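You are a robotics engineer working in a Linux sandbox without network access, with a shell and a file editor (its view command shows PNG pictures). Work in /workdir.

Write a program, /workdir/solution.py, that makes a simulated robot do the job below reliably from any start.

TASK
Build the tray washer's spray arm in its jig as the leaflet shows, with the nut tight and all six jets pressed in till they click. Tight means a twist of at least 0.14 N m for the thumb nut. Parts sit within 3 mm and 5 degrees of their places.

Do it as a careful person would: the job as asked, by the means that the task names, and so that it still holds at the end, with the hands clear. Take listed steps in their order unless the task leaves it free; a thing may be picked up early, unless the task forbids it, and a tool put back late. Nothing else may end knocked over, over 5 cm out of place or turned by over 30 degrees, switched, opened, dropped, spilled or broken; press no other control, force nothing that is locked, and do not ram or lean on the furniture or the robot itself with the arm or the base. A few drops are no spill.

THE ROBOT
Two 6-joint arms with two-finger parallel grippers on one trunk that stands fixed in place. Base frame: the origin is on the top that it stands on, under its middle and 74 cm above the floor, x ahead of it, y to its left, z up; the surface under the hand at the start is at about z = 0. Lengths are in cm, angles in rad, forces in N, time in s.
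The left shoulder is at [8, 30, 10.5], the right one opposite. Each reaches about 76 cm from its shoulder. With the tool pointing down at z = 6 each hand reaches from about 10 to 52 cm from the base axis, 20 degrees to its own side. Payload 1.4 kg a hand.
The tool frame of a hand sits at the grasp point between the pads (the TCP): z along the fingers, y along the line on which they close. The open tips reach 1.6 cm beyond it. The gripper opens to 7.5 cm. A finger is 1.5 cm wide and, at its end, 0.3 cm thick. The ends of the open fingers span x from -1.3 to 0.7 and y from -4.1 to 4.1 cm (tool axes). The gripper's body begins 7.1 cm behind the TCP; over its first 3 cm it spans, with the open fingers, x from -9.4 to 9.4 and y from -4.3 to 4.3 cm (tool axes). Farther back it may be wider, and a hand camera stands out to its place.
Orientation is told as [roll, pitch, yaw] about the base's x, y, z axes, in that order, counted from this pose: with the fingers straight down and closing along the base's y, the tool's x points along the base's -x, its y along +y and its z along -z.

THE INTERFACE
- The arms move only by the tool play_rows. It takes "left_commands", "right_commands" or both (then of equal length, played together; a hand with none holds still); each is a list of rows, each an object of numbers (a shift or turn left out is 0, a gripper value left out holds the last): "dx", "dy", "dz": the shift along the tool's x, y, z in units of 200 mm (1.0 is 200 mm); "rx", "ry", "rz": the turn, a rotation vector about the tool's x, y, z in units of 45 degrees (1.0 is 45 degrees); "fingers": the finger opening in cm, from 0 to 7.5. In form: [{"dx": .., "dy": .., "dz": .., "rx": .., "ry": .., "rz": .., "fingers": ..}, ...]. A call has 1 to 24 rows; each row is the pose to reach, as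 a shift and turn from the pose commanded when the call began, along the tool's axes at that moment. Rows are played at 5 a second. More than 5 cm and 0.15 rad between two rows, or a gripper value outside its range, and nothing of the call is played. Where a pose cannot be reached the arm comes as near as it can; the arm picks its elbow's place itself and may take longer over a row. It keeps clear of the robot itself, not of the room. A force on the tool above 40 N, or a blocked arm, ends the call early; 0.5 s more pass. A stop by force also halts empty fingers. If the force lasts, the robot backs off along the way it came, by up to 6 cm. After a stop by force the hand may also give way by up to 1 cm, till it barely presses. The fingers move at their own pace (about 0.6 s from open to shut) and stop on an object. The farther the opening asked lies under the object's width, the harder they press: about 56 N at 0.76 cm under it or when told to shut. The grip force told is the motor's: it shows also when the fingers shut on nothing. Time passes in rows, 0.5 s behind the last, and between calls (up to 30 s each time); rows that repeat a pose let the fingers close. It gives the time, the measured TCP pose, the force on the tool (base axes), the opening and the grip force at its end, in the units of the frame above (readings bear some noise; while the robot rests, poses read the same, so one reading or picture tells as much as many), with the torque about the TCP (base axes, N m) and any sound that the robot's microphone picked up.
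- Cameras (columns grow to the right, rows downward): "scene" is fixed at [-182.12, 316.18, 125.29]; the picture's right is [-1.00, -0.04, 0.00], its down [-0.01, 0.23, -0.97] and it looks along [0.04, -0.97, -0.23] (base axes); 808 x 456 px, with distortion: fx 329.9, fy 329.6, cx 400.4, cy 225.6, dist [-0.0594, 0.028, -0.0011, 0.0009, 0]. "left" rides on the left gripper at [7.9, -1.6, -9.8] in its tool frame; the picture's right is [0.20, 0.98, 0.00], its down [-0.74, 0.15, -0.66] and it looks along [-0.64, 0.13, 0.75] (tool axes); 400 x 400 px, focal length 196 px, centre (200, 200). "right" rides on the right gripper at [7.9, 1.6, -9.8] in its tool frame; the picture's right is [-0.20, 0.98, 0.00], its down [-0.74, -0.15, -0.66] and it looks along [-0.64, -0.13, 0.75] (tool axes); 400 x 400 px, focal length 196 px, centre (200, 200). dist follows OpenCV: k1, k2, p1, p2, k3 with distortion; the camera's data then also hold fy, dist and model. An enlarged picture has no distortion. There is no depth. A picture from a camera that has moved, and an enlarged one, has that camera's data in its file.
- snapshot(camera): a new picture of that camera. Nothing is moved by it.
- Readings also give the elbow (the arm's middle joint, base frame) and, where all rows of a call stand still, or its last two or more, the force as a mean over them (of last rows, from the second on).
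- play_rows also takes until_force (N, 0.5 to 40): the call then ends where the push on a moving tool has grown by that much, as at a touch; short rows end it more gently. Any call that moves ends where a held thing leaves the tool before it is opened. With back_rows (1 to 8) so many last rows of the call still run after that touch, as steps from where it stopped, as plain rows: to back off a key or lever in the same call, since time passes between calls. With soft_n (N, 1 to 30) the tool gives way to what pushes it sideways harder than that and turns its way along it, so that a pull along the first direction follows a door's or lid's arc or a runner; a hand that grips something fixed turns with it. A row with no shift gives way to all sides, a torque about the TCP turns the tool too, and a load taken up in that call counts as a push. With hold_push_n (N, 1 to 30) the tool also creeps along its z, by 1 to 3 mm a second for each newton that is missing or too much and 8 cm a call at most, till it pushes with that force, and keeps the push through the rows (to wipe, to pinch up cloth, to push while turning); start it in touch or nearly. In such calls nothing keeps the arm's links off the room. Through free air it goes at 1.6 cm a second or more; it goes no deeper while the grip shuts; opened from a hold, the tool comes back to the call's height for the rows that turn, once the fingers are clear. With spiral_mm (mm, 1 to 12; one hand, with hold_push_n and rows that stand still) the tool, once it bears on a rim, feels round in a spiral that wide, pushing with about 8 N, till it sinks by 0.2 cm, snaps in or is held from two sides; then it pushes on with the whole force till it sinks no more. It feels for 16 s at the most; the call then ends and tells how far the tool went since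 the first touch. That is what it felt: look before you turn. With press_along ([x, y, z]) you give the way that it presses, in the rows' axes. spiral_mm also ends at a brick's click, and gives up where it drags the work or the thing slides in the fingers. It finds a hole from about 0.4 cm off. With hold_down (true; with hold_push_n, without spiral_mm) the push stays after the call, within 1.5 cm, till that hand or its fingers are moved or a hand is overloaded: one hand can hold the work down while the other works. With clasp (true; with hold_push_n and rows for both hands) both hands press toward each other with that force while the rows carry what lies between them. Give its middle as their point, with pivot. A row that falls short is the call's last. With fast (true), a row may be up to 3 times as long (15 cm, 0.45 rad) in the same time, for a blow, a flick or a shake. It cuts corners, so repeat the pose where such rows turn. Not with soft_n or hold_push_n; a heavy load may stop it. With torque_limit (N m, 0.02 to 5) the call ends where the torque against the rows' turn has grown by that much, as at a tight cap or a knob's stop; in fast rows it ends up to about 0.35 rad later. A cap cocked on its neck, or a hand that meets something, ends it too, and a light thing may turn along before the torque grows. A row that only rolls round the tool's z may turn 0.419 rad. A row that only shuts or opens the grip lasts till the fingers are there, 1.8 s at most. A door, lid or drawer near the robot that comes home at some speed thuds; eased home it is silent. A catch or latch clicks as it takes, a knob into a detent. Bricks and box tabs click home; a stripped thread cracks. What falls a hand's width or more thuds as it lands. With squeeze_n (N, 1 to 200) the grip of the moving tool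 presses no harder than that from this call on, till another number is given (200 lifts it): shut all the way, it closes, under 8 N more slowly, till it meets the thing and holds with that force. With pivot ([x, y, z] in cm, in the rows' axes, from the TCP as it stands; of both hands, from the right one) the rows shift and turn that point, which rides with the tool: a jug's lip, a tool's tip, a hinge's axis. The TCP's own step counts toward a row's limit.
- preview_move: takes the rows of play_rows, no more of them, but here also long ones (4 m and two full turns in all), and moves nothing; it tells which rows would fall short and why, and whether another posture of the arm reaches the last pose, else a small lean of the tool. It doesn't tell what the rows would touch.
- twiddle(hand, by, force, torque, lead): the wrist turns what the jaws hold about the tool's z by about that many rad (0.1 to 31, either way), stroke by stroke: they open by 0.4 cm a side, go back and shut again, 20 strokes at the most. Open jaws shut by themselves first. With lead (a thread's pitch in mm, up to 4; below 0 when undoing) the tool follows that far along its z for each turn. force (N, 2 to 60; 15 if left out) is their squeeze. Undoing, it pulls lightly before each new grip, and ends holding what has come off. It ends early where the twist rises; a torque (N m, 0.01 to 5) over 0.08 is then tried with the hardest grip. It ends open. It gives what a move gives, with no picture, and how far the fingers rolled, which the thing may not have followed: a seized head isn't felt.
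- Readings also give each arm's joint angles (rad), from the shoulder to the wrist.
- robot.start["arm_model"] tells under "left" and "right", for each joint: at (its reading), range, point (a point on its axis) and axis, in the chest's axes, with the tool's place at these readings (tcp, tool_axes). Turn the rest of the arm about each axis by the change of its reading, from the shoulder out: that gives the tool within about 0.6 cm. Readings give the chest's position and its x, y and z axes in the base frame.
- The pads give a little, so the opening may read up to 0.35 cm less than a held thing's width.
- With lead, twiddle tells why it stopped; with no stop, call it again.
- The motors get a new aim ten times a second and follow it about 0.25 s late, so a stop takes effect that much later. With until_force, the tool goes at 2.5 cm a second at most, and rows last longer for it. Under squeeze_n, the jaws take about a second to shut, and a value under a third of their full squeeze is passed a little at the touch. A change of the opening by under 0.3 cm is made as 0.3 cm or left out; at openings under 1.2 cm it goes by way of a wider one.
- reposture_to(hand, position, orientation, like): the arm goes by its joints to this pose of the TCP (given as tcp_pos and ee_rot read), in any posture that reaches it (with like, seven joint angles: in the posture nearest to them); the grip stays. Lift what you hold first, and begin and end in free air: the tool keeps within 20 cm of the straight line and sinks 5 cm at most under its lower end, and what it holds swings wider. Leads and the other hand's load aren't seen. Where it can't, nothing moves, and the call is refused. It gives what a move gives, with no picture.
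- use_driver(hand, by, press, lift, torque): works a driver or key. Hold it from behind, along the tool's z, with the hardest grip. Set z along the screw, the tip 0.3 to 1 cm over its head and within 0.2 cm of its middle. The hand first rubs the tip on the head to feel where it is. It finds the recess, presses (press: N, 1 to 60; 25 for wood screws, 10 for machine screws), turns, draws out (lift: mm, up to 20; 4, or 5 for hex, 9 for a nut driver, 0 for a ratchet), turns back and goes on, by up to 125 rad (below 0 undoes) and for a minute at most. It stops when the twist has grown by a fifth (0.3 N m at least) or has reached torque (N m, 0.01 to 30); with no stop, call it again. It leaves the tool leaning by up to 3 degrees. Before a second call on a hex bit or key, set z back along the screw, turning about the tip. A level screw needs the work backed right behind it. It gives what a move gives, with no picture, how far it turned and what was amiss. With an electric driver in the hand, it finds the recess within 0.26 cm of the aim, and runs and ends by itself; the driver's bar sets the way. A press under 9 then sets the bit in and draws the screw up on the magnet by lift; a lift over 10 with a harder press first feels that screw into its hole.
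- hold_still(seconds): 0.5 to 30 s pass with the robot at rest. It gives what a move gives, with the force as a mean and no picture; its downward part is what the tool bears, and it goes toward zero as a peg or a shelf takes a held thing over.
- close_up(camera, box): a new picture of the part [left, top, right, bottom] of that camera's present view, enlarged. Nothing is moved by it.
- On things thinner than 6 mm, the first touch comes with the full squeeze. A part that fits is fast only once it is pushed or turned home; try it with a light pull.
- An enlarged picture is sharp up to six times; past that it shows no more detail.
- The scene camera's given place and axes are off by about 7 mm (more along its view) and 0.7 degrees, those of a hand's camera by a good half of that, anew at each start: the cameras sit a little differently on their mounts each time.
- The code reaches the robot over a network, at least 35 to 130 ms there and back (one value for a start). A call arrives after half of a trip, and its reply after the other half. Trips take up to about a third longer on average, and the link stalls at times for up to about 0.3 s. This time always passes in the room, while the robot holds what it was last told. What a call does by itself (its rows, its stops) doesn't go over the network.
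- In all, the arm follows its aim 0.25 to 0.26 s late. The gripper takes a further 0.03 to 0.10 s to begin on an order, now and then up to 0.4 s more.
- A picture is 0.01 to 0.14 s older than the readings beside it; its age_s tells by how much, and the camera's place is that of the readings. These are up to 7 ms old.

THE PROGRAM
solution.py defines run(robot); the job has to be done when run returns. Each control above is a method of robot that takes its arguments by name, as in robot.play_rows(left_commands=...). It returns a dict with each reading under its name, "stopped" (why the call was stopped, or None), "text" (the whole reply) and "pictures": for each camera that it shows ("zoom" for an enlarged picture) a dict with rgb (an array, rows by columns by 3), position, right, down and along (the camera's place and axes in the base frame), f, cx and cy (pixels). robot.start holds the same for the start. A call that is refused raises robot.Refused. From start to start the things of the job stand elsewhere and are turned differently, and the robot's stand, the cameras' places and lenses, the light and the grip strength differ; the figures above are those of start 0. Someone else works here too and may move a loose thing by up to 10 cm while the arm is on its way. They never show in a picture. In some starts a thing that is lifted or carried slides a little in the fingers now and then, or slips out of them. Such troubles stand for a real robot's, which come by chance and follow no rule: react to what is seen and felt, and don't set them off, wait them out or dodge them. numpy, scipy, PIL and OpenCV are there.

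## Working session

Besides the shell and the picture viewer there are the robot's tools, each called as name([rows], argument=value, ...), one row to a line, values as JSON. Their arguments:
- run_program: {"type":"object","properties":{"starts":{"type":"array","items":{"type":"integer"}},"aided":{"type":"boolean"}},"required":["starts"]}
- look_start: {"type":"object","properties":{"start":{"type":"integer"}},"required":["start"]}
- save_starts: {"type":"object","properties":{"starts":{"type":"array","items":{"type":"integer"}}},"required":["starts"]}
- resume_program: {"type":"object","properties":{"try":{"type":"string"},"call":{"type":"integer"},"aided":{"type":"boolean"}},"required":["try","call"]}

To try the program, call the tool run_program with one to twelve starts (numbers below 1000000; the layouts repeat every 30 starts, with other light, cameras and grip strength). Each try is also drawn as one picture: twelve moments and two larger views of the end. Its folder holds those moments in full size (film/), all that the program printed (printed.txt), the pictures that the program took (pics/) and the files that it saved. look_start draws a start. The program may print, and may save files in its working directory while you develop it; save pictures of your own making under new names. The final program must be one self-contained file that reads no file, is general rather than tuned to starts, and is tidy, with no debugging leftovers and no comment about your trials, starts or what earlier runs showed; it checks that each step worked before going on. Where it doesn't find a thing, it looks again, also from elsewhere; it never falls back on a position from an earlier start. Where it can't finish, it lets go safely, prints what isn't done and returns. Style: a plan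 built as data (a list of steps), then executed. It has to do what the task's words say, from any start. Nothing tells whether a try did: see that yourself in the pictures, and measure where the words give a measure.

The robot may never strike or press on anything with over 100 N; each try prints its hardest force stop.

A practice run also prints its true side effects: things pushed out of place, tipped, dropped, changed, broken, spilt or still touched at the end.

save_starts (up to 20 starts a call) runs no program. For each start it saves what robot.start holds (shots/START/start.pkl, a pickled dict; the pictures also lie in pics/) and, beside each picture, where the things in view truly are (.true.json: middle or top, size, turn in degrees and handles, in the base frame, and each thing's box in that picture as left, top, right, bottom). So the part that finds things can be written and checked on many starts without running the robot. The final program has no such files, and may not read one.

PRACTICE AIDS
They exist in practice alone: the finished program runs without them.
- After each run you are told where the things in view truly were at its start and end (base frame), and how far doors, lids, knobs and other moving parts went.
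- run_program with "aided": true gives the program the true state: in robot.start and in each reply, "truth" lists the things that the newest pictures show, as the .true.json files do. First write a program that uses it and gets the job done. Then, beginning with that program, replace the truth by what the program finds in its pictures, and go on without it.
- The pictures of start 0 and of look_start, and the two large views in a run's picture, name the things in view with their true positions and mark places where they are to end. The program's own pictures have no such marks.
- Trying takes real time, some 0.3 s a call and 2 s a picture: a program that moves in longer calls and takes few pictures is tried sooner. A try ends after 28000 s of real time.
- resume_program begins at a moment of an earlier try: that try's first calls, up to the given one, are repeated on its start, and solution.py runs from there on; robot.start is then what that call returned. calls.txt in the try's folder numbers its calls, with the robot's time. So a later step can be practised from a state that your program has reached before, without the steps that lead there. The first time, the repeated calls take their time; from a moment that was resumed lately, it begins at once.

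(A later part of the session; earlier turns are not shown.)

```bash
cd /workdir && ls && wc -l src/*
```

```text
dev
pics
runs
shots
solution.py
src
src_v1
src_v10
src_v11
src_v2
src_v3
src_v4
src_v5
src_v7
src_v8
src_v9
start0
   191 src/a_geometry.py
   150 src/b_models.py
   266 src/c_estimation.py
   259 src/d_pictures.py
   532 src/e_finding.py
   418 src/f_planning.py
   189 src/g_moving.py
   365 src/h_handling.py
   201 src/i_job.py
  2571 total
```

```bash
cd /workdir && cat src/e_finding.py
```

```text
# ------------------------------------------------------------------------------------------------
# Finding things in the pictures of a survey
# ------------------------------------------------------------------------------------------------

def calibrate_joints(belief, arms, pictures):
    """Estimates the joints' offsets from points of the room that show in two pictures."""
    sift, features = cv2.SIFT_create(contrastThreshold=0.02), []
    for picture in pictures:
        grey = cv2.cvtColor(picture.rgb, cv2.COLOR_RGB2GRAY)
        points, marks = sift.detectAndCompute(grey, picture.room().astype(np.uint8))
        features.append((picture.rays(np.array([p.pt for p in points]).reshape(-1, 2)), marks))
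    matches = []
    for (i, (a, marks_a)), (j, (b, marks_b)) in itertools.combinations(enumerate(features), 2):
        if min(len(a), len(b)) > 5 and norm((pictures[i].camera - pictures[j].camera)[:3, 3]) > 3:
            pairs = cv2.BFMatcher().knnMatch(marks_a, marks_b, 2)
            good = [m for m, second in pairs if m.distance < 0.72 * second.distance]
            if len(good) > 5:
                matches += [np.r_[i, j, a[m.queryIdx], b[m.trainIdx]] for m in good]
    matches = np.array(matches)

    def misses():
        cameras = np.array([picture.camera for picture in pictures])
        first, second = cameras[matches[:, 0].astype(int)], cameras[matches[:, 1].astype(int)]
        a = (first[:, :3, :3] @ matches[:, 2:5, None])[..., 0]
        b = (second[:, :3, :3] @ matches[:, 5:8, None])[..., 0]
        base = unit(first[:, :3, 3] - second[:, :3, 3])
        lines = np.c_[(np.cross(base, a)[:, None] @ second[:, :3, :2])[:, 0],
                      (np.cross(base, b)[:, None] @ first[:, :3, :2])[:, 0]]
        return pictures[0].f * np.sum(np.cross(base, a) * b, axis=1) / norm(lines, axis=1)

    estimates = [estimate for arm in arms for estimate in (arm.stand, arm.offset, arm.mount)]
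    belief.absorb(lambda: misses() / 8, estimates, widths=(4, 2, 1, 0.5, 0.25, 0.2, 0.2))
    for arm in arms:
        arm.offset.loosen(0.008)


CELL = 0.4
GRID = np.stack(np.meshgrid(np.arange(-12, 88, CELL), np.arange(-80, 80, CELL), 1.0, indexing="ij"),
                axis=-1)[:, :, 0].astype(np.float32)


class TopView:
    """Pictures laid over a grid on the table, each weighed by how well it shows a cell."""

    def __init__(self, pictures):
        self.pixels, self.weights = [], []
        for picture in pictures:
            points = carry(inv(picture.camera).astype(np.float32), GRID)
            pixels = picture.project(points).astype(np.float32)
            seen = picture.inside(pixels) & (points[..., 2] > 3)
            seen &= sample(picture.room().astype(np.uint8), pixels) > 0
            self.pixels.append(pixels)
            self.weights.append(seen * (30 / norm(points, axis=-1)) ** 4)

    def mean(self, images, doubt=0.01):
        """The mean of one image for each picture; nan in an image leaves that pixel out."""
        total, weight = 0, doubt
        for image, pixels, weights in zip(images, self.pixels, self.weights):
            values = sample(image, pixels)
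            total = total + weights * np.nan_to_num(values)
            weight = weight + weights * np.isfinite(values)
        return total / weight

    def within(self, corners, margin):
        """The cells that lie within the outline of some points."""
        cells = (corners[:, :2] - GRID[0, 0, :2]) / CELL
        mask = np.zeros(GRID.shape[:2], np.uint8)
        cv2.fillConvexPoly(mask, cv2.convexHull(np.round(cells[:, ::-1]).astype(np.int32, order="C")), 1)
        return cv2.distanceTransform(1 - mask, cv2.DIST_L2, 3) * CELL <= margin

    def matches(self, image, boxes, yaws, count):
        """The best (x, y, yaw) for a pattern of boxes (x0, x1, y0, y1, weight)."""
        xs, ys = np.meshgrid(*[np.arange(-62, 63) * CELL] * 2, indexing="ij")
        found = []
        for yaw in yaws:
            u, v = xs * np.cos(yaw) + ys * np.sin(yaw), ys * np.cos(yaw) - xs * np.sin(yaw)
            masks = [((u >= x0) & (u <= x1) & (v >= y0) & (v <= y1), weight)
                     for x0, x1, y0, y1, weight in boxes]
            pattern = sum(weight * mask / mask.sum() for mask, weight in masks)
            scores = cv2.filter2D(image, -1, pattern.astype(np.float32))
            for _ in range(2):
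                cell = np.unravel_index(scores.argmax(), scores.shape)
                found.append((scores[cell], *GRID[cell][:2], yaw))
                cv2.circle(scores, (int(cell[1]), int(cell[0])), 20, -1, -1)
        best = []
        for _, x, y, yaw in sorted(found, reverse=True):
            if all(np.hypot(x - a, y - b) > 4 or abs(np.sin(yaw - c)) > 0.3 for a, b, c in best):
                best.append((x, y, yaw))
        return best[:count]


def framed(length, width):
    """The pattern of a rectangle with free table round it."""
    a, b = length / 2, width / 2
    return [(-a, a, -b, b, 1), (-a, a, b + 0.6, b + 2, -0.35), (-a, a, -b - 2, -b - 0.6, -0.35),
            (a + 0.6, a + 2, -b, b, -0.15), (-a - 2, -a - 0.6, -b, b, -0.15)]


PATTERNS = {"jig": framed(30, 8), "tube": framed(36, 2.6), "holder": framed(15.2, 10),
            "leaflet": [(-9, -4, -21, 21, 1), (-12, -10, -21, 21, -0.5),
                        (-11, -7, 22, 24, -0.25), (-11, -7, -24, -22, -0.25)]}


TABLE_TINT = (-0.29, 0.03)                  # log red and log blue to green, where grey has none
FAINT = {("nut", 2): 1.16}                  # the collar of an upturned nut stands out little
BERTH = {"leaflet": 0.5, "pole": 0.3}       # extra room to keep from things
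APART = 17                                  # the robot keeps a wrist so far from the other arm's axis
OFF_AXIS = 2                                # nearer to its own arm's axis a wrist cannot be steered

# Spreads along and about x, y and z: of a first sighting, and of what may happen to a thing unseen.
ROUGHLY = np.array([0.7, 0.7, 0.4, 0.06, 0.06, 0.3])
NUDGED = np.array([0.4, 0.4, 0.1, 0.02, 0.02, 0.1])
PROPPED = np.array([0.3, 0.3, 0.5, 0.03, 0.03, 0.02])
SLID = np.array([0.3, 0.03, 0.3, 0.01, 0.2, 0.02])
SEATED = np.array([0.05, 0.05, 0.02, 0.002, 0.002, 0.003])


def room_among(things, points, spare):
    """For each row of points, the least room that they leave to some things, less their spare."""
    room = np.full(len(points), 5.0)
    for thing in things:
        corners, grown = thing.corners, 3 + spare[:, None]
        near = ((points > corners.min(0) - grown) & (points < corners.max(0) + grown)).all(-1)
        which, point = np.nonzero(near)
        if len(which):
            distance = thing.shape.distance(carry(inv(thing.pose), points[which, point]))
            np.minimum.at(room, which, distance - spare[point] - BERTH.get(thing.kind, 0))
    return room


class Scene:
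    """All that is known of the arms and the things."""

    def __init__(self, start):
        self.belief = Belief()
        self.arms = [Arm(self.belief, start, name) for name in ("left", "right")]
        self.things = [Thing(self.belief, "pole", np.eye(4), 1e-3)]
        feet = [shift(*arm.foot[:2, 3]) for arm in self.arms]
        self.things += [Thing(self.belief, "foot", foot, 1e-3) for foot in feet]
        self.guards = [Thing(Belief(), "foot guard", foot, 0.0) for foot in feet]
        self.guards.append(Thing(Belief(), "pole guard", np.eye(4), 0.0))
        self.table, self.fallen = None, set()       # fallen: the kinds that may lie in any way
        for arm in self.arms:
            data = start["pictures"][arm.name]
            arm.cast[1:] = Picture(arm, data).finger_tones()[1:]
            arm.cast[1:] += np.clip(Picture(arm, data).table_tones()[1:] - TABLE_TINT, -0.05, 0.05)
            arm.view = Picture(arm, data)
            self.measure_fingers(arm.view)

    def every(self, *kinds):
        return [thing for thing in self.things if thing.kind in kinds]

    def one(self, kind):
        return next(iter(self.every(kind)), None)

    def floor(self, spot):
        """The height of the top that a thing at this spot lies on."""
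        tops = [(self.one("jig"), 0.6, PLATE), (self.one("holder"), 1.2, 2.4)]
        return max([top for thing, height, top in tops if thing and thing.shape.distance(
            carry(inv(thing.pose), [[spot[0], spot[1], height]]))[0] < 0], default=0.0)

    def fitted(self, *kinds):
        return [thing for kind in kinds for thing in self.every(kind) if thing.seat]

    def settle(self):
        """Takes the fitted parts to lie anywhere within the play of their seats."""
        for thing in self.fitted("axle", "ring", "tube", "nut", *JETS):
            self.belief.recast(thing, lambda: thing.seat.pose(thing.angle), thing.seat.things)
            thing.stir(SEATED * (1 if thing.kind in ("axle", "tube") else 0.6))

    def blockers(self, picture, shape, T, but=()):
        """The shapes, with their poses in the camera's frame, that may hide one at this pose."""
        back, middle, found = inv(picture.camera), carry(T, shape.middle), picture.gripper()
        for other in self.things:
            place = back @ other.pose
            centre = carry(place, other.shape.middle)
            nearest = middle * np.clip(centre @ middle / (middle @ middle), 0, 1)
            if other not in but and norm(centre - nearest) < other.shape.radius + shape.radius:
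                found.append((other.shape, place))
        return found

    def relation(self, picture, thing):
        """The pose of a thing in the camera's frame as a function, and what it depends on."""
        arm = picture.arm
        if thing.hand is arm:
            return lambda: inv(arm.mount.value) @ thing.value, [arm.mount, thing]
        return lambda: inv(picture.camera) @ thing.pose, arm.estimates + [thing]

    def fit(self, picture, thing):
        picture.arm.wander(picture.joints)
        relation, estimates = self.relation(picture, thing)
        T = relation()
        doubt = 2 * self.belief.doubt(relation, estimates) + np.diag(np.repeat([0.04, 0.004], 3) ** 2)
        return (Fit.best if picture.enlarged else Fit)(
            picture, thing.shape, COLOURS.get(thing.kind), T, doubt,
            self.blockers(picture, thing.shape, T, [thing]))

    def accept(self, picture, thing, fit):
        relation, estimates = self.relation(picture, thing)
        residuals = fit.residuals()
        self.belief.absorb(lambda: residuals(relation()), estimates)

    def measure(self, picture, thing, least=0.5, slack=None):
        """Improves the estimates by a picture of a thing; tells whether it was there.  If it is not
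        quite where it should be, slack() allows for what may have moved, for a second try."""
        def credit(fit):
            return fit.quality - 0.005 * max(fit.strain - 10, 0)

        fit = self.fit(picture, thing)
        strained = credit(fit) <= least or fit.strain > 14
        if slack and (strained or fit.quality < 0.92 and picture.enlarged):
            kept = self.belief.covariance.copy()
            slack()
            second = self.fit(picture, thing)
            if (credit(second) > max(least, credit(fit) + (-0.02 if strained else 0.07))
                    and second.evidence > 0.93 * fit.evidence):
                fit = second
            else:
                self.belief.covariance = kept
        if credit(fit) > least:
            self.accept(picture, thing, fit)
        return credit(fit) > least

    def measure_fingers(self, picture):
        mount = picture.arm.mount
        fit = Fit(picture, gripper_shape(picture.gap), None, inv(mount.value),
                  self.belief.doubt(lambda: inv(mount.value), [mount]), [])
        if fit.quality > 0.5:
            residuals = fit.residuals()
            self.belief.absorb(lambda: residuals(inv(mount.value)), [mount])
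        return fit.quality > 0.5

    def best_views(self, pictures, shape, place):
        """The pictures that show a good part of a thing, the best first."""
        ranked = []
        for picture in pictures:
            T = inv(picture.camera) @ place
            points = carry(T, shape.points[::1 + len(shape.points) // 80])
            seen = picture.inside(picture.project(points)) & (points[:, 2] > 3)
            for other, where in self.blockers(picture, shape, T):
                if other is not shape:
                    seen &= ~other.hides(carry(inv(where), points), inv(where)[:3, 3], 0)
            if seen.mean() > 0.3:
                ranked.append((seen.mean() ** 2 * picture.f / norm(points.mean(0)), picture))
        return [picture for _, picture in sorted(ranked, key=lambda entry: -entry[0])]

    def find_large(self, pictures):
        """Finds those of the large things that are not known yet."""
        top = TopView(pictures)
        taken = top.mean([2 * p.shows("grey") - 1 for p in pictures]).astype(np.float32) / 2
        if self.table is None:
            bare = (cv2.blur(taken, (9, 9)) < -0.35).astype(np.uint8)
            _, labels, sizes, _ = cv2.connectedComponentsWithStats(bare)
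            large = (sizes[labels, cv2.CC_STAT_AREA] > 2500) & (bare > 0)
            self.table = top.within(GRID[large], 2.5)
        for kind, pattern in PATTERNS.items():
            if self.one(kind):
                continue
            for thing in self.things:
                taken[top.within(thing.corners, 0.5)] = -0.1
            yaws = np.arange(0, 2 * PI if kind == "leaflet" else PI, PI / 45)
            thing, tried = Thing(self.belief, kind, np.eye(4), 1.0), []
            if kind == "tube" and kind in self.fallen:
                thing.shape = ROLLED_TUBE
            spread = (1.2, 1.2, 0.01 if kind in ("jig", "tube") else 0.3, 0.002, 0.002, 0.04)
            for x, y, yaw in top.matches(taken, pattern, yaws, 3):
                thing.put(spot_at(x, y, yaw), spread)
                views = self.best_views(pictures, thing.shape, thing.pose)
                fits = [self.fit(picture, thing).quality for picture in views[:4]]
                tried.append((sum(fits) / max(len(fits), 2), thing.pose, views))
            quality, place, views = max(tried, key=lambda entry: entry[0])
            say("#", kind, np.array([t[0] for t in tried]))
            if quality > 0.35:
                thing.put(place, spread)
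                self.things.append(thing)
                for picture in views[:12]:
                    self.measure(picture, thing, 0.4)

    def unexplained(self, picture, colour, but=()):
        """How far pixels are of a colour; nan where the gripper or a known thing is in view."""
        back = inv(picture.camera)
        known = [(thing.shape, back @ thing.pose) for thing in self.things if thing not in but
                 and not (thing.kind in ("jig", "holder") and colour in HUES)]
        return np.where(picture.room() & ~picture.cover(known, 2), picture.shows(colour), np.nan)

    def recognise(self, pictures, kinds, spot, reach, but=()):
        """The (quality, kind, pose) of the small thing that shows within reach of a spot."""
        colour, guesses, floor = COLOURS[kinds[0]], [], self.floor(spot)
        views = []
        for picture in pictures:
            share = picture.shows(colour)
            open_share = self.unexplained(picture, colour, but)
            views.append((picture, np.where(np.isnan(open_share), 0.3 * share - 0.3, 2 * share - 1)
                          .astype(np.float32), inv(picture.camera)))
        for kind in kinds:
            for number, rest in enumerate(RESTS[kind]):
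                upright = abs(rest[2, 2]) > 0.99 and kind != "stopper"
                for yaw in np.arange(24 if not upright else 1 if kind in ROUND else 6) * PI / 12:
                    place = spot_at(spot[0], spot[1], yaw, floor) @ rest
                    score, middle, spots = 0.0, carry(place, SHAPES[kind].middle), []
                    for picture, signs, back in views:
                        seen = carry(back, middle)
                        scale = picture.f / norm(seen)
                        area, step = picture.best_overlap(signs, SHAPES[kind], back @ place,
                                                          reach * scale)
                        score += area / scale ** 2
                        spots.append(picture.ground(picture.project(seen) + step, middle[2]))
                    guesses.append((score, kind, number, yaw, (spots[0] - middle)[:2] + spot[:2]))
        guesses.sort(key=lambda guess: -guess[0])
        tried, (picture, _, back) = [], views[0]
        for score, kind, number, yaw, (x, y) in guesses:
            share = max(score, 0) / max(guesses[0][0], 1e-6)
            alike = [t[4] for t in tried if t[1] == kind and t[3] == number]
            if (share > 0.5 or not tried) and len(alike) < 3 and all(np.cos(yaw - np.array(alike)) < 0.8):
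                place = spot_at(x, y, yaw, self.floor((x, y))) @ RESTS[kind][number]
                root = np.kron(np.eye(2), place[:3, :3].T) * (0.3, 0.3, 0.4, 0.06, 0.06, 0.15)
                fit = Fit(picture, SHAPES[kind], colour, back @ place, root @ root.T,
                          self.blockers(picture, SHAPES[kind], back @ place, but))
                odds = 1.0 if number == 0 else 0.95 if kind in self.fallen else 0.8
                odds *= FAINT.get((kind, number), 1.0)
                tried.append((fit.quality * share * odds, kind, place, number, yaw))
        say("#   ", ["%s%d %.2f %d" % (t[1], t[3], t[0], np.degrees(t[4]))
                     for t in sorted(tried, key=lambda t: -t[0])[:4]])
        return max(tried, key=lambda entry: entry[0])[:3]

    def identify(self, pictures, thing):
        """Finds anew of which kind a small thing is, and how it lies, from close pictures; gives how
        well that fits."""
        kinds, place = [kind for kind in COLOURS if COLOURS[kind] == COLOURS[thing.kind]], thing.pose
        if COLOURS[thing.kind] in HUES or not self.floor(thing.middle):
            _, thing.kind, place = self.recognise(pictures, kinds, thing.middle, 2.0, [thing])
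        picture, thing.shape, tried = pictures[0], SHAPES[thing.kind], []
        ray = (picture.camera - place)[:3, 3]
        for raised, height, tilt, odds in ((0, 0.02, 0.005, 1), (0.4, 0.4, 0.2, 0.9),
                                           (1.4, 0.5, 0.2, 0.88)):
            spread = (0.4, 0.4, height, tilt, tilt, 0.15)
            thing.put(pose(raised * ray / ray[2]) @ place, spread)
            fit = self.fit(picture, thing)
            lowest = carry(picture.camera @ fit.pose, thing.shape.corners)[:, 2].min()
            odds *= (lowest > -1.2) * ramp(fit.strain, 260, 60)
            tried.append((odds * fit.quality, fit, thing.value, spread))
        quality, fit, place, spread = max(tried, key=lambda entry: entry[0])
        thing.put(place, spread)
        thing.stir((1, 1, 0, 0, 0, 0.5))
        if quality > 0.5:
            self.accept(picture, thing, fit)
        return quality

    def tube_spot(self, pictures, tube):
        """The frame of the spot that the tube lies on, from where its ends show and what is under it."""
        along, axis = np.arange(-360, 361) * TUBE_END / 180, tube.pose[:3, 0]
        votes = np.zeros(len(along))
        for picture in pictures:
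            line = carry(inv(picture.camera), tube.middle + TUBE_SIDE / 2 * Z + along[:, None] * axis)
            pixels = picture.project(line)
            grey = sample(self.unexplained(picture, "grey", [tube]).astype(np.float32), pixels)
            votes += (picture.inside(pixels) & (line[:, 2] > 3)) * np.nan_to_num(grey - 0.5)
        best = np.argmax(np.convolve(votes, np.ones(361), "same") - 0.5 * abs(along))
        spot = spot_at(*(tube.middle + along[best] * axis)[:2], np.arctan2(axis[1], axis[0]))
        points = np.vstack([0.999 * TUBE_END * np.array([X, -X])] + [
            carry(inv(spot) @ base.pose, base.shape.points) for base in self.every("jig", "holder")])
        points = points[(abs(points[:, :2]) < (TUBE_END, TUBE_SIDE / 2 - 0.3)).all(1)]
        (a, _, low), (b, _, high) = points[points[:, 0] < 0].T[..., None], points[points[:, 0] > 0].T
        slopes = (high - low) / (b - a)
        props = np.unravel_index(np.argmax(low - slopes * a), slopes.shape)
        say("# tube spot", along[best], (low - slopes * a)[props], slopes[props])
        return spot @ shift(z=(low - slopes * a)[props]) @ turn(-Y * np.arctan(slopes[props]))

    def identify_tube(self, pictures, tube):
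        """Finds where the tube lies, and from its holes on which side if it may have fallen."""
        def holes_shown(picture, rest):
            T, score = inv(picture.camera) @ tube.pose @ rest, 0.0
            for x, side in [(0, -1)] + [(x, 1) for x in sum(HOLES.values(), (0,))]:
                points = carry(T, [(x + way, 0, TUBE_SIDE * (side > 0))
                                   for way in (0, -0.4, 0.4, -1.5, 1.5)])
                pixels, facing = picture.project(points), -side * T[:3, 2] @ unit(points[0])
                if (facing > 0.3 and picture.inside(pixels).all()
                        and sample(picture.room().astype(np.uint8), pixels).all()):
                    light = sample(picture.tones(1), pixels)[:, 0]
                    darker = ramp(light[3:].min() - light[:3].min(), 0.2, 0.6)
                    score += (darker - 0.5) * facing ** 2 * (1 if x else 2.5)
            return score

        if "tube" not in self.fallen:
            return float(self.measure(pictures[0], tube, 0.4, lambda: tube.stir(NUDGED)))
        tube.shape = ROLLED_TUBE
        for _ in range(2):
            tube.put(self.tube_spot(pictures, tube), (0.6, 0.6, 0.02, 0.002, 0.002, 0.04))
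            found = self.measure(pictures[0], tube, 0.4, lambda: tube.stir(PROPPED))
        scores = [sum(holes_shown(picture, rest) for picture in pictures) for rest in RESTS["tube"]]
        say("# holes", found, np.array(scores))
        tube.put(tube.pose @ RESTS["tube"][np.argmax(scores)], (0.3, 0.3, 0.1, 0.005, 0.005, 0.02))
        tube.shape = ROLLED_TUBE if tube.rest else SHAPES["tube"]
        return float(found)

    def find_small(self, pictures, colours):
        """Adds the small things of these colours that show and are not known yet."""
        top = TopView(pictures)
        allowed = self.table.copy()
        for thing in self.every("pole", "foot", "leaflet"):
            allowed &= ~top.within(thing.corners, 0.5)
        for colour in colours:
            left, kinds = allowed.copy(), [k for k in COLOURS if COLOURS[k] == colour]
            for _ in range(12):
                missing = [k for k in kinds if len(self.every(k)) < COUNTS[k]]
                if not missing:
                    break
                votes = top.mean([self.unexplained(p, colour) for p in pictures]).astype(np.float32)
                if colour in ("white", "black"):
                    votes = cv2.blur(votes, (6, 6)) - 1.5 * cv2.blur(votes, (21, 21))
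                else:
                    votes = cv2.blur(votes, (3, 3))
                cell = np.unravel_index((votes * left).argmax(), votes.shape)
                spot = GRID[cell].astype(float)
                if votes[cell] * left[cell] < 0.15:
                    break
                left &= norm(GRID - spot, axis=-1) > 1.2
                views = self.best_views(pictures, SHAPES["nut"], shift(*spot[:2], self.floor(spot)))
                if views:
                    quality, kind, place = self.recognise(views[:3], kinds, spot, 2.0)
                    say("#", colour, spot, round(votes[cell], 2), kind, round(quality, 2))
                    if quality > 0.35:
                        self.things.append(Thing(self.belief, kind, place, ROUGHLY))

    def find_on_tops(self, pictures, kind):
        """Looks by its outline alone for a part on the jig or the holder."""
        thing, tried = Thing(self.belief, kind, np.eye(4), 1.0), []
        for base in self.every("jig", "holder"):
            xs, ys = (np.arange(0.7 - half, half, 1.4) for half in base.shape.half[:2])
            for x, y, _ in carry(base.pose, list(itertools.product(xs, ys, [0]))):
                thing.put(shift(x, y, self.floor((x, y))), (0.4, 0.4, 0.02, 0.005, 0.005, 0.005))
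                views = self.best_views(pictures, thing.shape, thing.pose)[:2]
                fits = [self.fit(picture, thing) for picture in views]
                if fits:
                    tried.append((np.mean([fit.quality * ramp(fit.expected, 60, 100) for fit in fits]),
                                  views[0].camera @ fits[0].pose))
        say("# tops", kind, np.sort([t[0] for t in tried])[-8:])
        quality, place = max(tried, key=lambda entry: entry[0], default=(0, None))
        if quality > 0.72:
            thing.put(place, ROUGHLY)
            self.things.append(thing)

    def missing(self):
        """The colours of which a part is not known."""
        return list(dict.fromkeys(COLOURS[k] for k in COUNTS if len(self.every(k)) < COUNTS[k]))

    def loose(self):
        return [t for t in self.every("tube", *COUNTS) if t.seat is None and t.hand is None]

    def off_site(self, thing):
        """How far a part lies from where the work is done; the axle and the tube may lie there."""
        if thing.kind in ("axle", "tube"):
            return np.inf
        return SITE.distance(carry(inv(self.one("jig").pose), thing.corners)).min()

    def neighbour(self, thing, within):
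        """The loose part that lies nearest to a thing, if any lies within a distance."""
        points = carry(thing.pose, thing.shape.points[::3])
        gaps = {other: other.shape.distance(carry(inv(other.pose), points)).min()
                for other in self.loose() if other is not thing}
        return min((other for other in gaps if gaps[other] < within), key=gaps.get, default=None)

    def blame_neighbour(self, thing, within):
        other = self.neighbour(thing, within)
        if other:
            other.in_the_way = True

    def is_gone(self, picture, thing):
        """Whether the picture shows a thing's place well, but not its colour there."""
        T = inv(picture.camera) @ thing.pose
        middle = carry(T, thing.shape.middle)
        if middle[2] < 5 or norm(middle) > 35 or not picture.inside(picture.project(middle), 15):
            return False
        whole = picture.cover([(thing.shape, T)])
        nearer = [(shape, place) for shape, place in self.blockers(picture, thing.shape, T, [thing])
                  if shape.hides(carry(inv(place) @ T, thing.shape.points[::10]),
                                 inv(place)[:3, 3], 0).mean() > 0.2]
        free = whole & picture.room() & ~picture.cover(nearer)
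        colour = COLOURS.get(thing.kind, "grey")
        for other in set(HUES) - {colour}:
            free &= picture.shows(other) < 0.5
        return free.sum() > 0.6 * whole.sum() and belongs(picture.tones(1), colour)[free].mean() < 0.25

    def review(self, pictures, but=None):
        """Brings what is known up to date with some pictures of the camera's whole view.  A part that
        seems to shift from view to view lies on something, perhaps on a part that is missing."""
        lacking, before = bool(self.missing()), set(self.things)
        for picture in pictures:
            for thing in self.every(*PATTERNS):
                if thing.hand is None and self.best_views([picture], thing.shape, thing.pose):
                    fixed = thing.kind == "jig" or thing.seat
                    slack = picture.arm.stray if fixed else functools.partial(thing.stir, 2 * NUDGED)
                    self.measure(picture, thing, 0.55, slack)
            for thing in self.loose():
                if thing is not but and self.is_gone(picture, thing):
                    say("# gone", thing.kind, thing.middle)
                    self.things.remove(thing)
        if not all(map(self.one, PATTERNS)):
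            self.find_large(pictures)
        if self.missing():
            self.find_small(pictures, self.missing())
        for old, new in itertools.product(before - set(self.things), set(self.things) - before):
            if old.kind == new.kind and norm(old.middle - new.middle) < 4:
                new.in_the_way = old.in_the_way or lacking

    def room(self, points, spare, but):
        return room_among([t for t in self.things if t.hand is None and t not in but], points, spare)

    def clearance(self, arm, joints, gaps, load=None, but=()):
        """For each posture, the room that the arm leaves to the table, and to the things."""
        links = arm.chain.links(joints + arm.offset.value + arm.drift.value)
        stand = arm.stand.value @ inv(arm.foot)
        tools = stand @ links[-1] @ arm.chain.tool
        points, opening, spare = arm.body
        points = points + np.broadcast_to(gaps, len(joints))[:, None, None] * opening
        guarded = room_among(self.guards, carry(arm.chain.forward(joints), points[:, ::3]),
                             np.where(opening[::3, 1], 2.0, 1.0))
        wrists = (links[3] @ np.r_[arm.chain.wrist, 1])[:, :2]
        for other in self.arms:
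            guarded = np.minimum(guarded, norm(wrists - other.foot[:2, 3], axis=1)
                                 - (OFF_AXIS if other is arm else APART))
        if load is not None:
            extra = carry(load.value, load.shape.points[::1 + len(load.shape.points) // 150])
            points = np.concatenate([points, np.broadcast_to(extra, (len(joints),) + extra.shape)], 1)
            spare = np.r_[spare, np.zeros(len(extra))]
        elbow, bend = arm.chain.point[2:4]
        balls = [(links[3], arm.chain.wrist), (links[2], bend), (links[2], (elbow + bend) / 2)]
        balls = np.stack([(stand @ link @ np.r_[point, 1])[:, :3] for link, point in balls], 1)
        points, spare = np.concatenate([carry(tools, points), balls], 1), np.r_[spare, 5, 5, 5]
        return (points[..., 2] - spare).min(1), np.minimum(self.room(points, spare, but), guarded)
```

```bash
cd /workdir && cat src/i_job.py
```

```text
# ------------------------------------------------------------------------------------------------
# The job
# ------------------------------------------------------------------------------------------------

class Fitter(Hands):
    """The steps of the job.  Each makes one attempt and tells whether the step is done."""

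    def __init__(self, robot):
        super().__init__(robot)
        self.target, self.fumbles = None, 0

    def find_things(self):
        def known():
            return all(map(self.scene.one, PATTERNS)) and not self.scene.missing()

        if self.scene.table is None:
            self.first_survey()
        else:
            self.survey(known)
        return known() or (self.surveys > 0 and all(map(self.scene.one, ("jig", "tube"))))

    def clear_jig(self):
        """Lays aside the parts that lie where the arm is to be built, or against other parts."""
        def leans(thing):
            if not thing.inspected:
                return scene.neighbour(thing, 1.0)
            return thing.corners[:, 2].min() > 0.6 or thing.kind in JETS and scene.neighbour(thing, 0.2)

        scene = self.scene
        return not self.make_room(None, lambda thing: scene.off_site(thing) < 0 or leans(thing))

    def fit(self, kind):
        """Puts one part of a kind into its seat."""
        if self.make_room(kind, lambda thing: thing.kind != kind and self.scene.off_site(thing) < -0.5):
            return False
        parts = [thing for thing in self.scene.every(kind) if thing.seat is None]
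        if not parts:
            self.search(kind)
            return False
        thing = self.target = min(parts, key=lambda part: (
            not part.hand, part.setbacks, part is not self.target, not part.inspected))
        seats = self.planner.first_seats(thing, seats_for(self.scene, kind))
        if not thing.hand and not thing.inspected:
            self.inspect(thing)
        if thing.kind != kind or not (thing.hand or self.take(thing, seats)):
            return False
        cost, seat, angle = self.planner.best_seat(thing.hand, thing, seats)
        if np.isinf(cost):
            self.fumbles = 2
            raise Trouble(f"the {kind} cannot be fitted as it is held")
        self.insert(thing.hand, thing, seat, angle)
        return True

    def tighten(self, kind):
        self.target = self.scene.one(kind)
        if not self.screw(self.target):
            raise Trouble(f"the {kind} jams above its seat")
        return True

    def rest(self):
        self.free_hands()
        for arm in self.arms:
            self.park(arm)
        return True

    def take(self, thing, seats):
        """Picks a thing up.  Tells whether it is held for one of the seats; else it has been laid
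        where it can be taken better."""
        move = self.planner.plan(thing, seats)
        if move.arm is None:
            self.scene.blame_neighbour(thing, 3.0)
            raise Trouble(f"no hand can take the {thing.kind}")
        self.fumbles = 0
        self.pick(move.arm, thing, move.grasp)
        if move.spot is not None:
            self.lay_down(move.arm, thing, move.spot)
        return move.spot is None

    def make_room(self, wanted, bars):
        """Works on what comes before fitting a wanted kind: finding a part that was lost, and laying
        aside those that bar the work or another part.  Tells whether there was anything to do."""
        things = [thing for thing in self.scene.loose()
                  if (thing.in_the_way or bars(thing)) and thing.setbacks < 4]
        if self.free_hands(None if things else wanted):
            return True
        if self.target and self.target not in self.scene.things:
            self.search(self.target.kind)
            return True
        if things:
            thing = self.target = max(things, key=lambda t: (t.in_the_way, t.inspected, t.middle[2]))
            if thing.inspected:
                self.take(thing, ())
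            else:
                self.inspect(thing)
        return bool(things)

    def free_hands(self, wanted=None):
        """Lays down what the hands hold, unless it is of the wanted kind and held well; tells
        whether there was anything."""
        held = [thing for thing in self.scene.things if thing.hand
                and not (thing.kind == wanted and thing.grasp.square and self.fumbles < 2)]
        for thing in held:
            seats = seats_for(self.scene, wanted) if thing.kind == wanted else ()
            move = self.planner.detour(thing, [(0, thing.hand, thing.grasp)],
                                       self.planner.homeward(thing, seats))
            if move.arm is None:
                raise Trouble(f"there is no place for the {thing.kind}")
            self.lay_down(thing.hand, thing, move.spot)
        return bool(held)

    def search(self, kind):
        """Looks for a part: round the place where one was lost, among the things of its colour,
        and all over the table."""
        def found():
            return len(self.scene.every(kind)) >= wanted

        wanted = min(len(self.scene.every(kind)) + 1, COUNTS.get(kind, 1))
        lost, self.target = self.target, None
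        if lost and lost not in self.scene.things:
            arm, tool = self.planner.viewpoint(lost, distances=(15, 19))
            if arm:
                self.travel(arm, tool, 7.5)
                self.scene.review([self.snap(arm)])
        for thing in self.scene.loose():
            if not (found() or thing.inspected) and COLOURS.get(thing.kind) == COLOURS.get(kind):
                self.inspect(thing)
        if not found():
            self.survey(found)

    def recover(self):
        """Takes the hands clear after a failed attempt, and notes what they have lost."""
        self.fumbles += 1
        if self.target:
            self.target.setbacks += 1
            self.scene.fallen.add(self.target.kind)
        for arm in self.arms:
            thing = self.load(arm)
            if arm.way_out is not None and thing:
                self.ease(arm)
            if thing and arm.gap < EMPTY:
                thing.pass_to(None)
                thing.put(spot_at(*thing.middle[:2], 0) @ RESTS[thing.kind][0], ROUGHLY)
                self.scene.things.remove(thing)
            elif not thing and arm.grip > 5:
                self.set_fingers(arm, arm.gap + 1.0, squeeze_n=FULL_GRIP)
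            if arm.way_out is not None:
                way_out, arm.way_out = arm.way_out, None
                self.glide(arm, arm.pose_at(way_out), 0.5, rounds=3)


Step = collections.namedtuple("Step", "words action arguments attempts")

PLAN = [
    Step("find the jig and the parts", Fitter.find_things, (), 4),
    Step("clear the jig", Fitter.clear_jig, (), 40),
    Step("set the axle into the jig's pocket", Fitter.fit, ("axle",), 16),
    Step("put the bearing ring over the axle", Fitter.fit, ("ring",), 16),
    Step("lay the spray tube over the axle", Fitter.fit, ("tube",), 16),
    Step("put the thumb nut on", Fitter.fit, ("nut",), 16),
    Step("tighten the thumb nut", Fitter.tighten, ("nut",), 4),
    *[Step("push an end stopper in", Fitter.fit, ("stopper",), 16)] * COUNTS["stopper"],
    *[Step("press a blue jet in", Fitter.fit, ("blue jet",), 16)] * COUNTS["blue jet"],
    *[Step("press a red jet in", Fitter.fit, ("red jet",), 16)] * COUNTS["red jet"],
    Step("take the hands clear", Fitter.rest, (), 3),
]


def carry_out(fitter, step):
    """Makes attempts at a step; gives None when it is done, else the last trouble."""
    trouble, shaken = "it took too many attempts", False
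    for _ in range(step.attempts):
        try:
            if shaken:
                shaken = False
                fitter.recover()
            if step.action(fitter, *step.arguments):
                return None
        except (Trouble, fitter.robot.Refused, ArithmeticError, ValueError, cv2.error) as error:
            say("# TROUBLE", step.words, repr(error))
            trouble, shaken = str(error), True
    return trouble


def run(robot):
    execute(Fitter(robot), PLAN)


def execute(fitter, plan):
    for number, step in enumerate(plan):
        mark(number, step)
        trouble = carry_out(fitter, step)
        if trouble:
            print(f"Stopped, as {trouble}. Not done:", "; ".join(left.words for left in plan[number:]))
            carry_out(fitter, Step("back off", lambda fitter: fitter.recover() or True, (), 2))
            carry_out(fitter, PLAN[-1])
            return
    for kind in fitter.unsure:
        print(f"A {kind} is in its hole, but it may not be all the way home.")
    print("All parts are fitted." if fitter.unsure else "The spray arm is built.")
```

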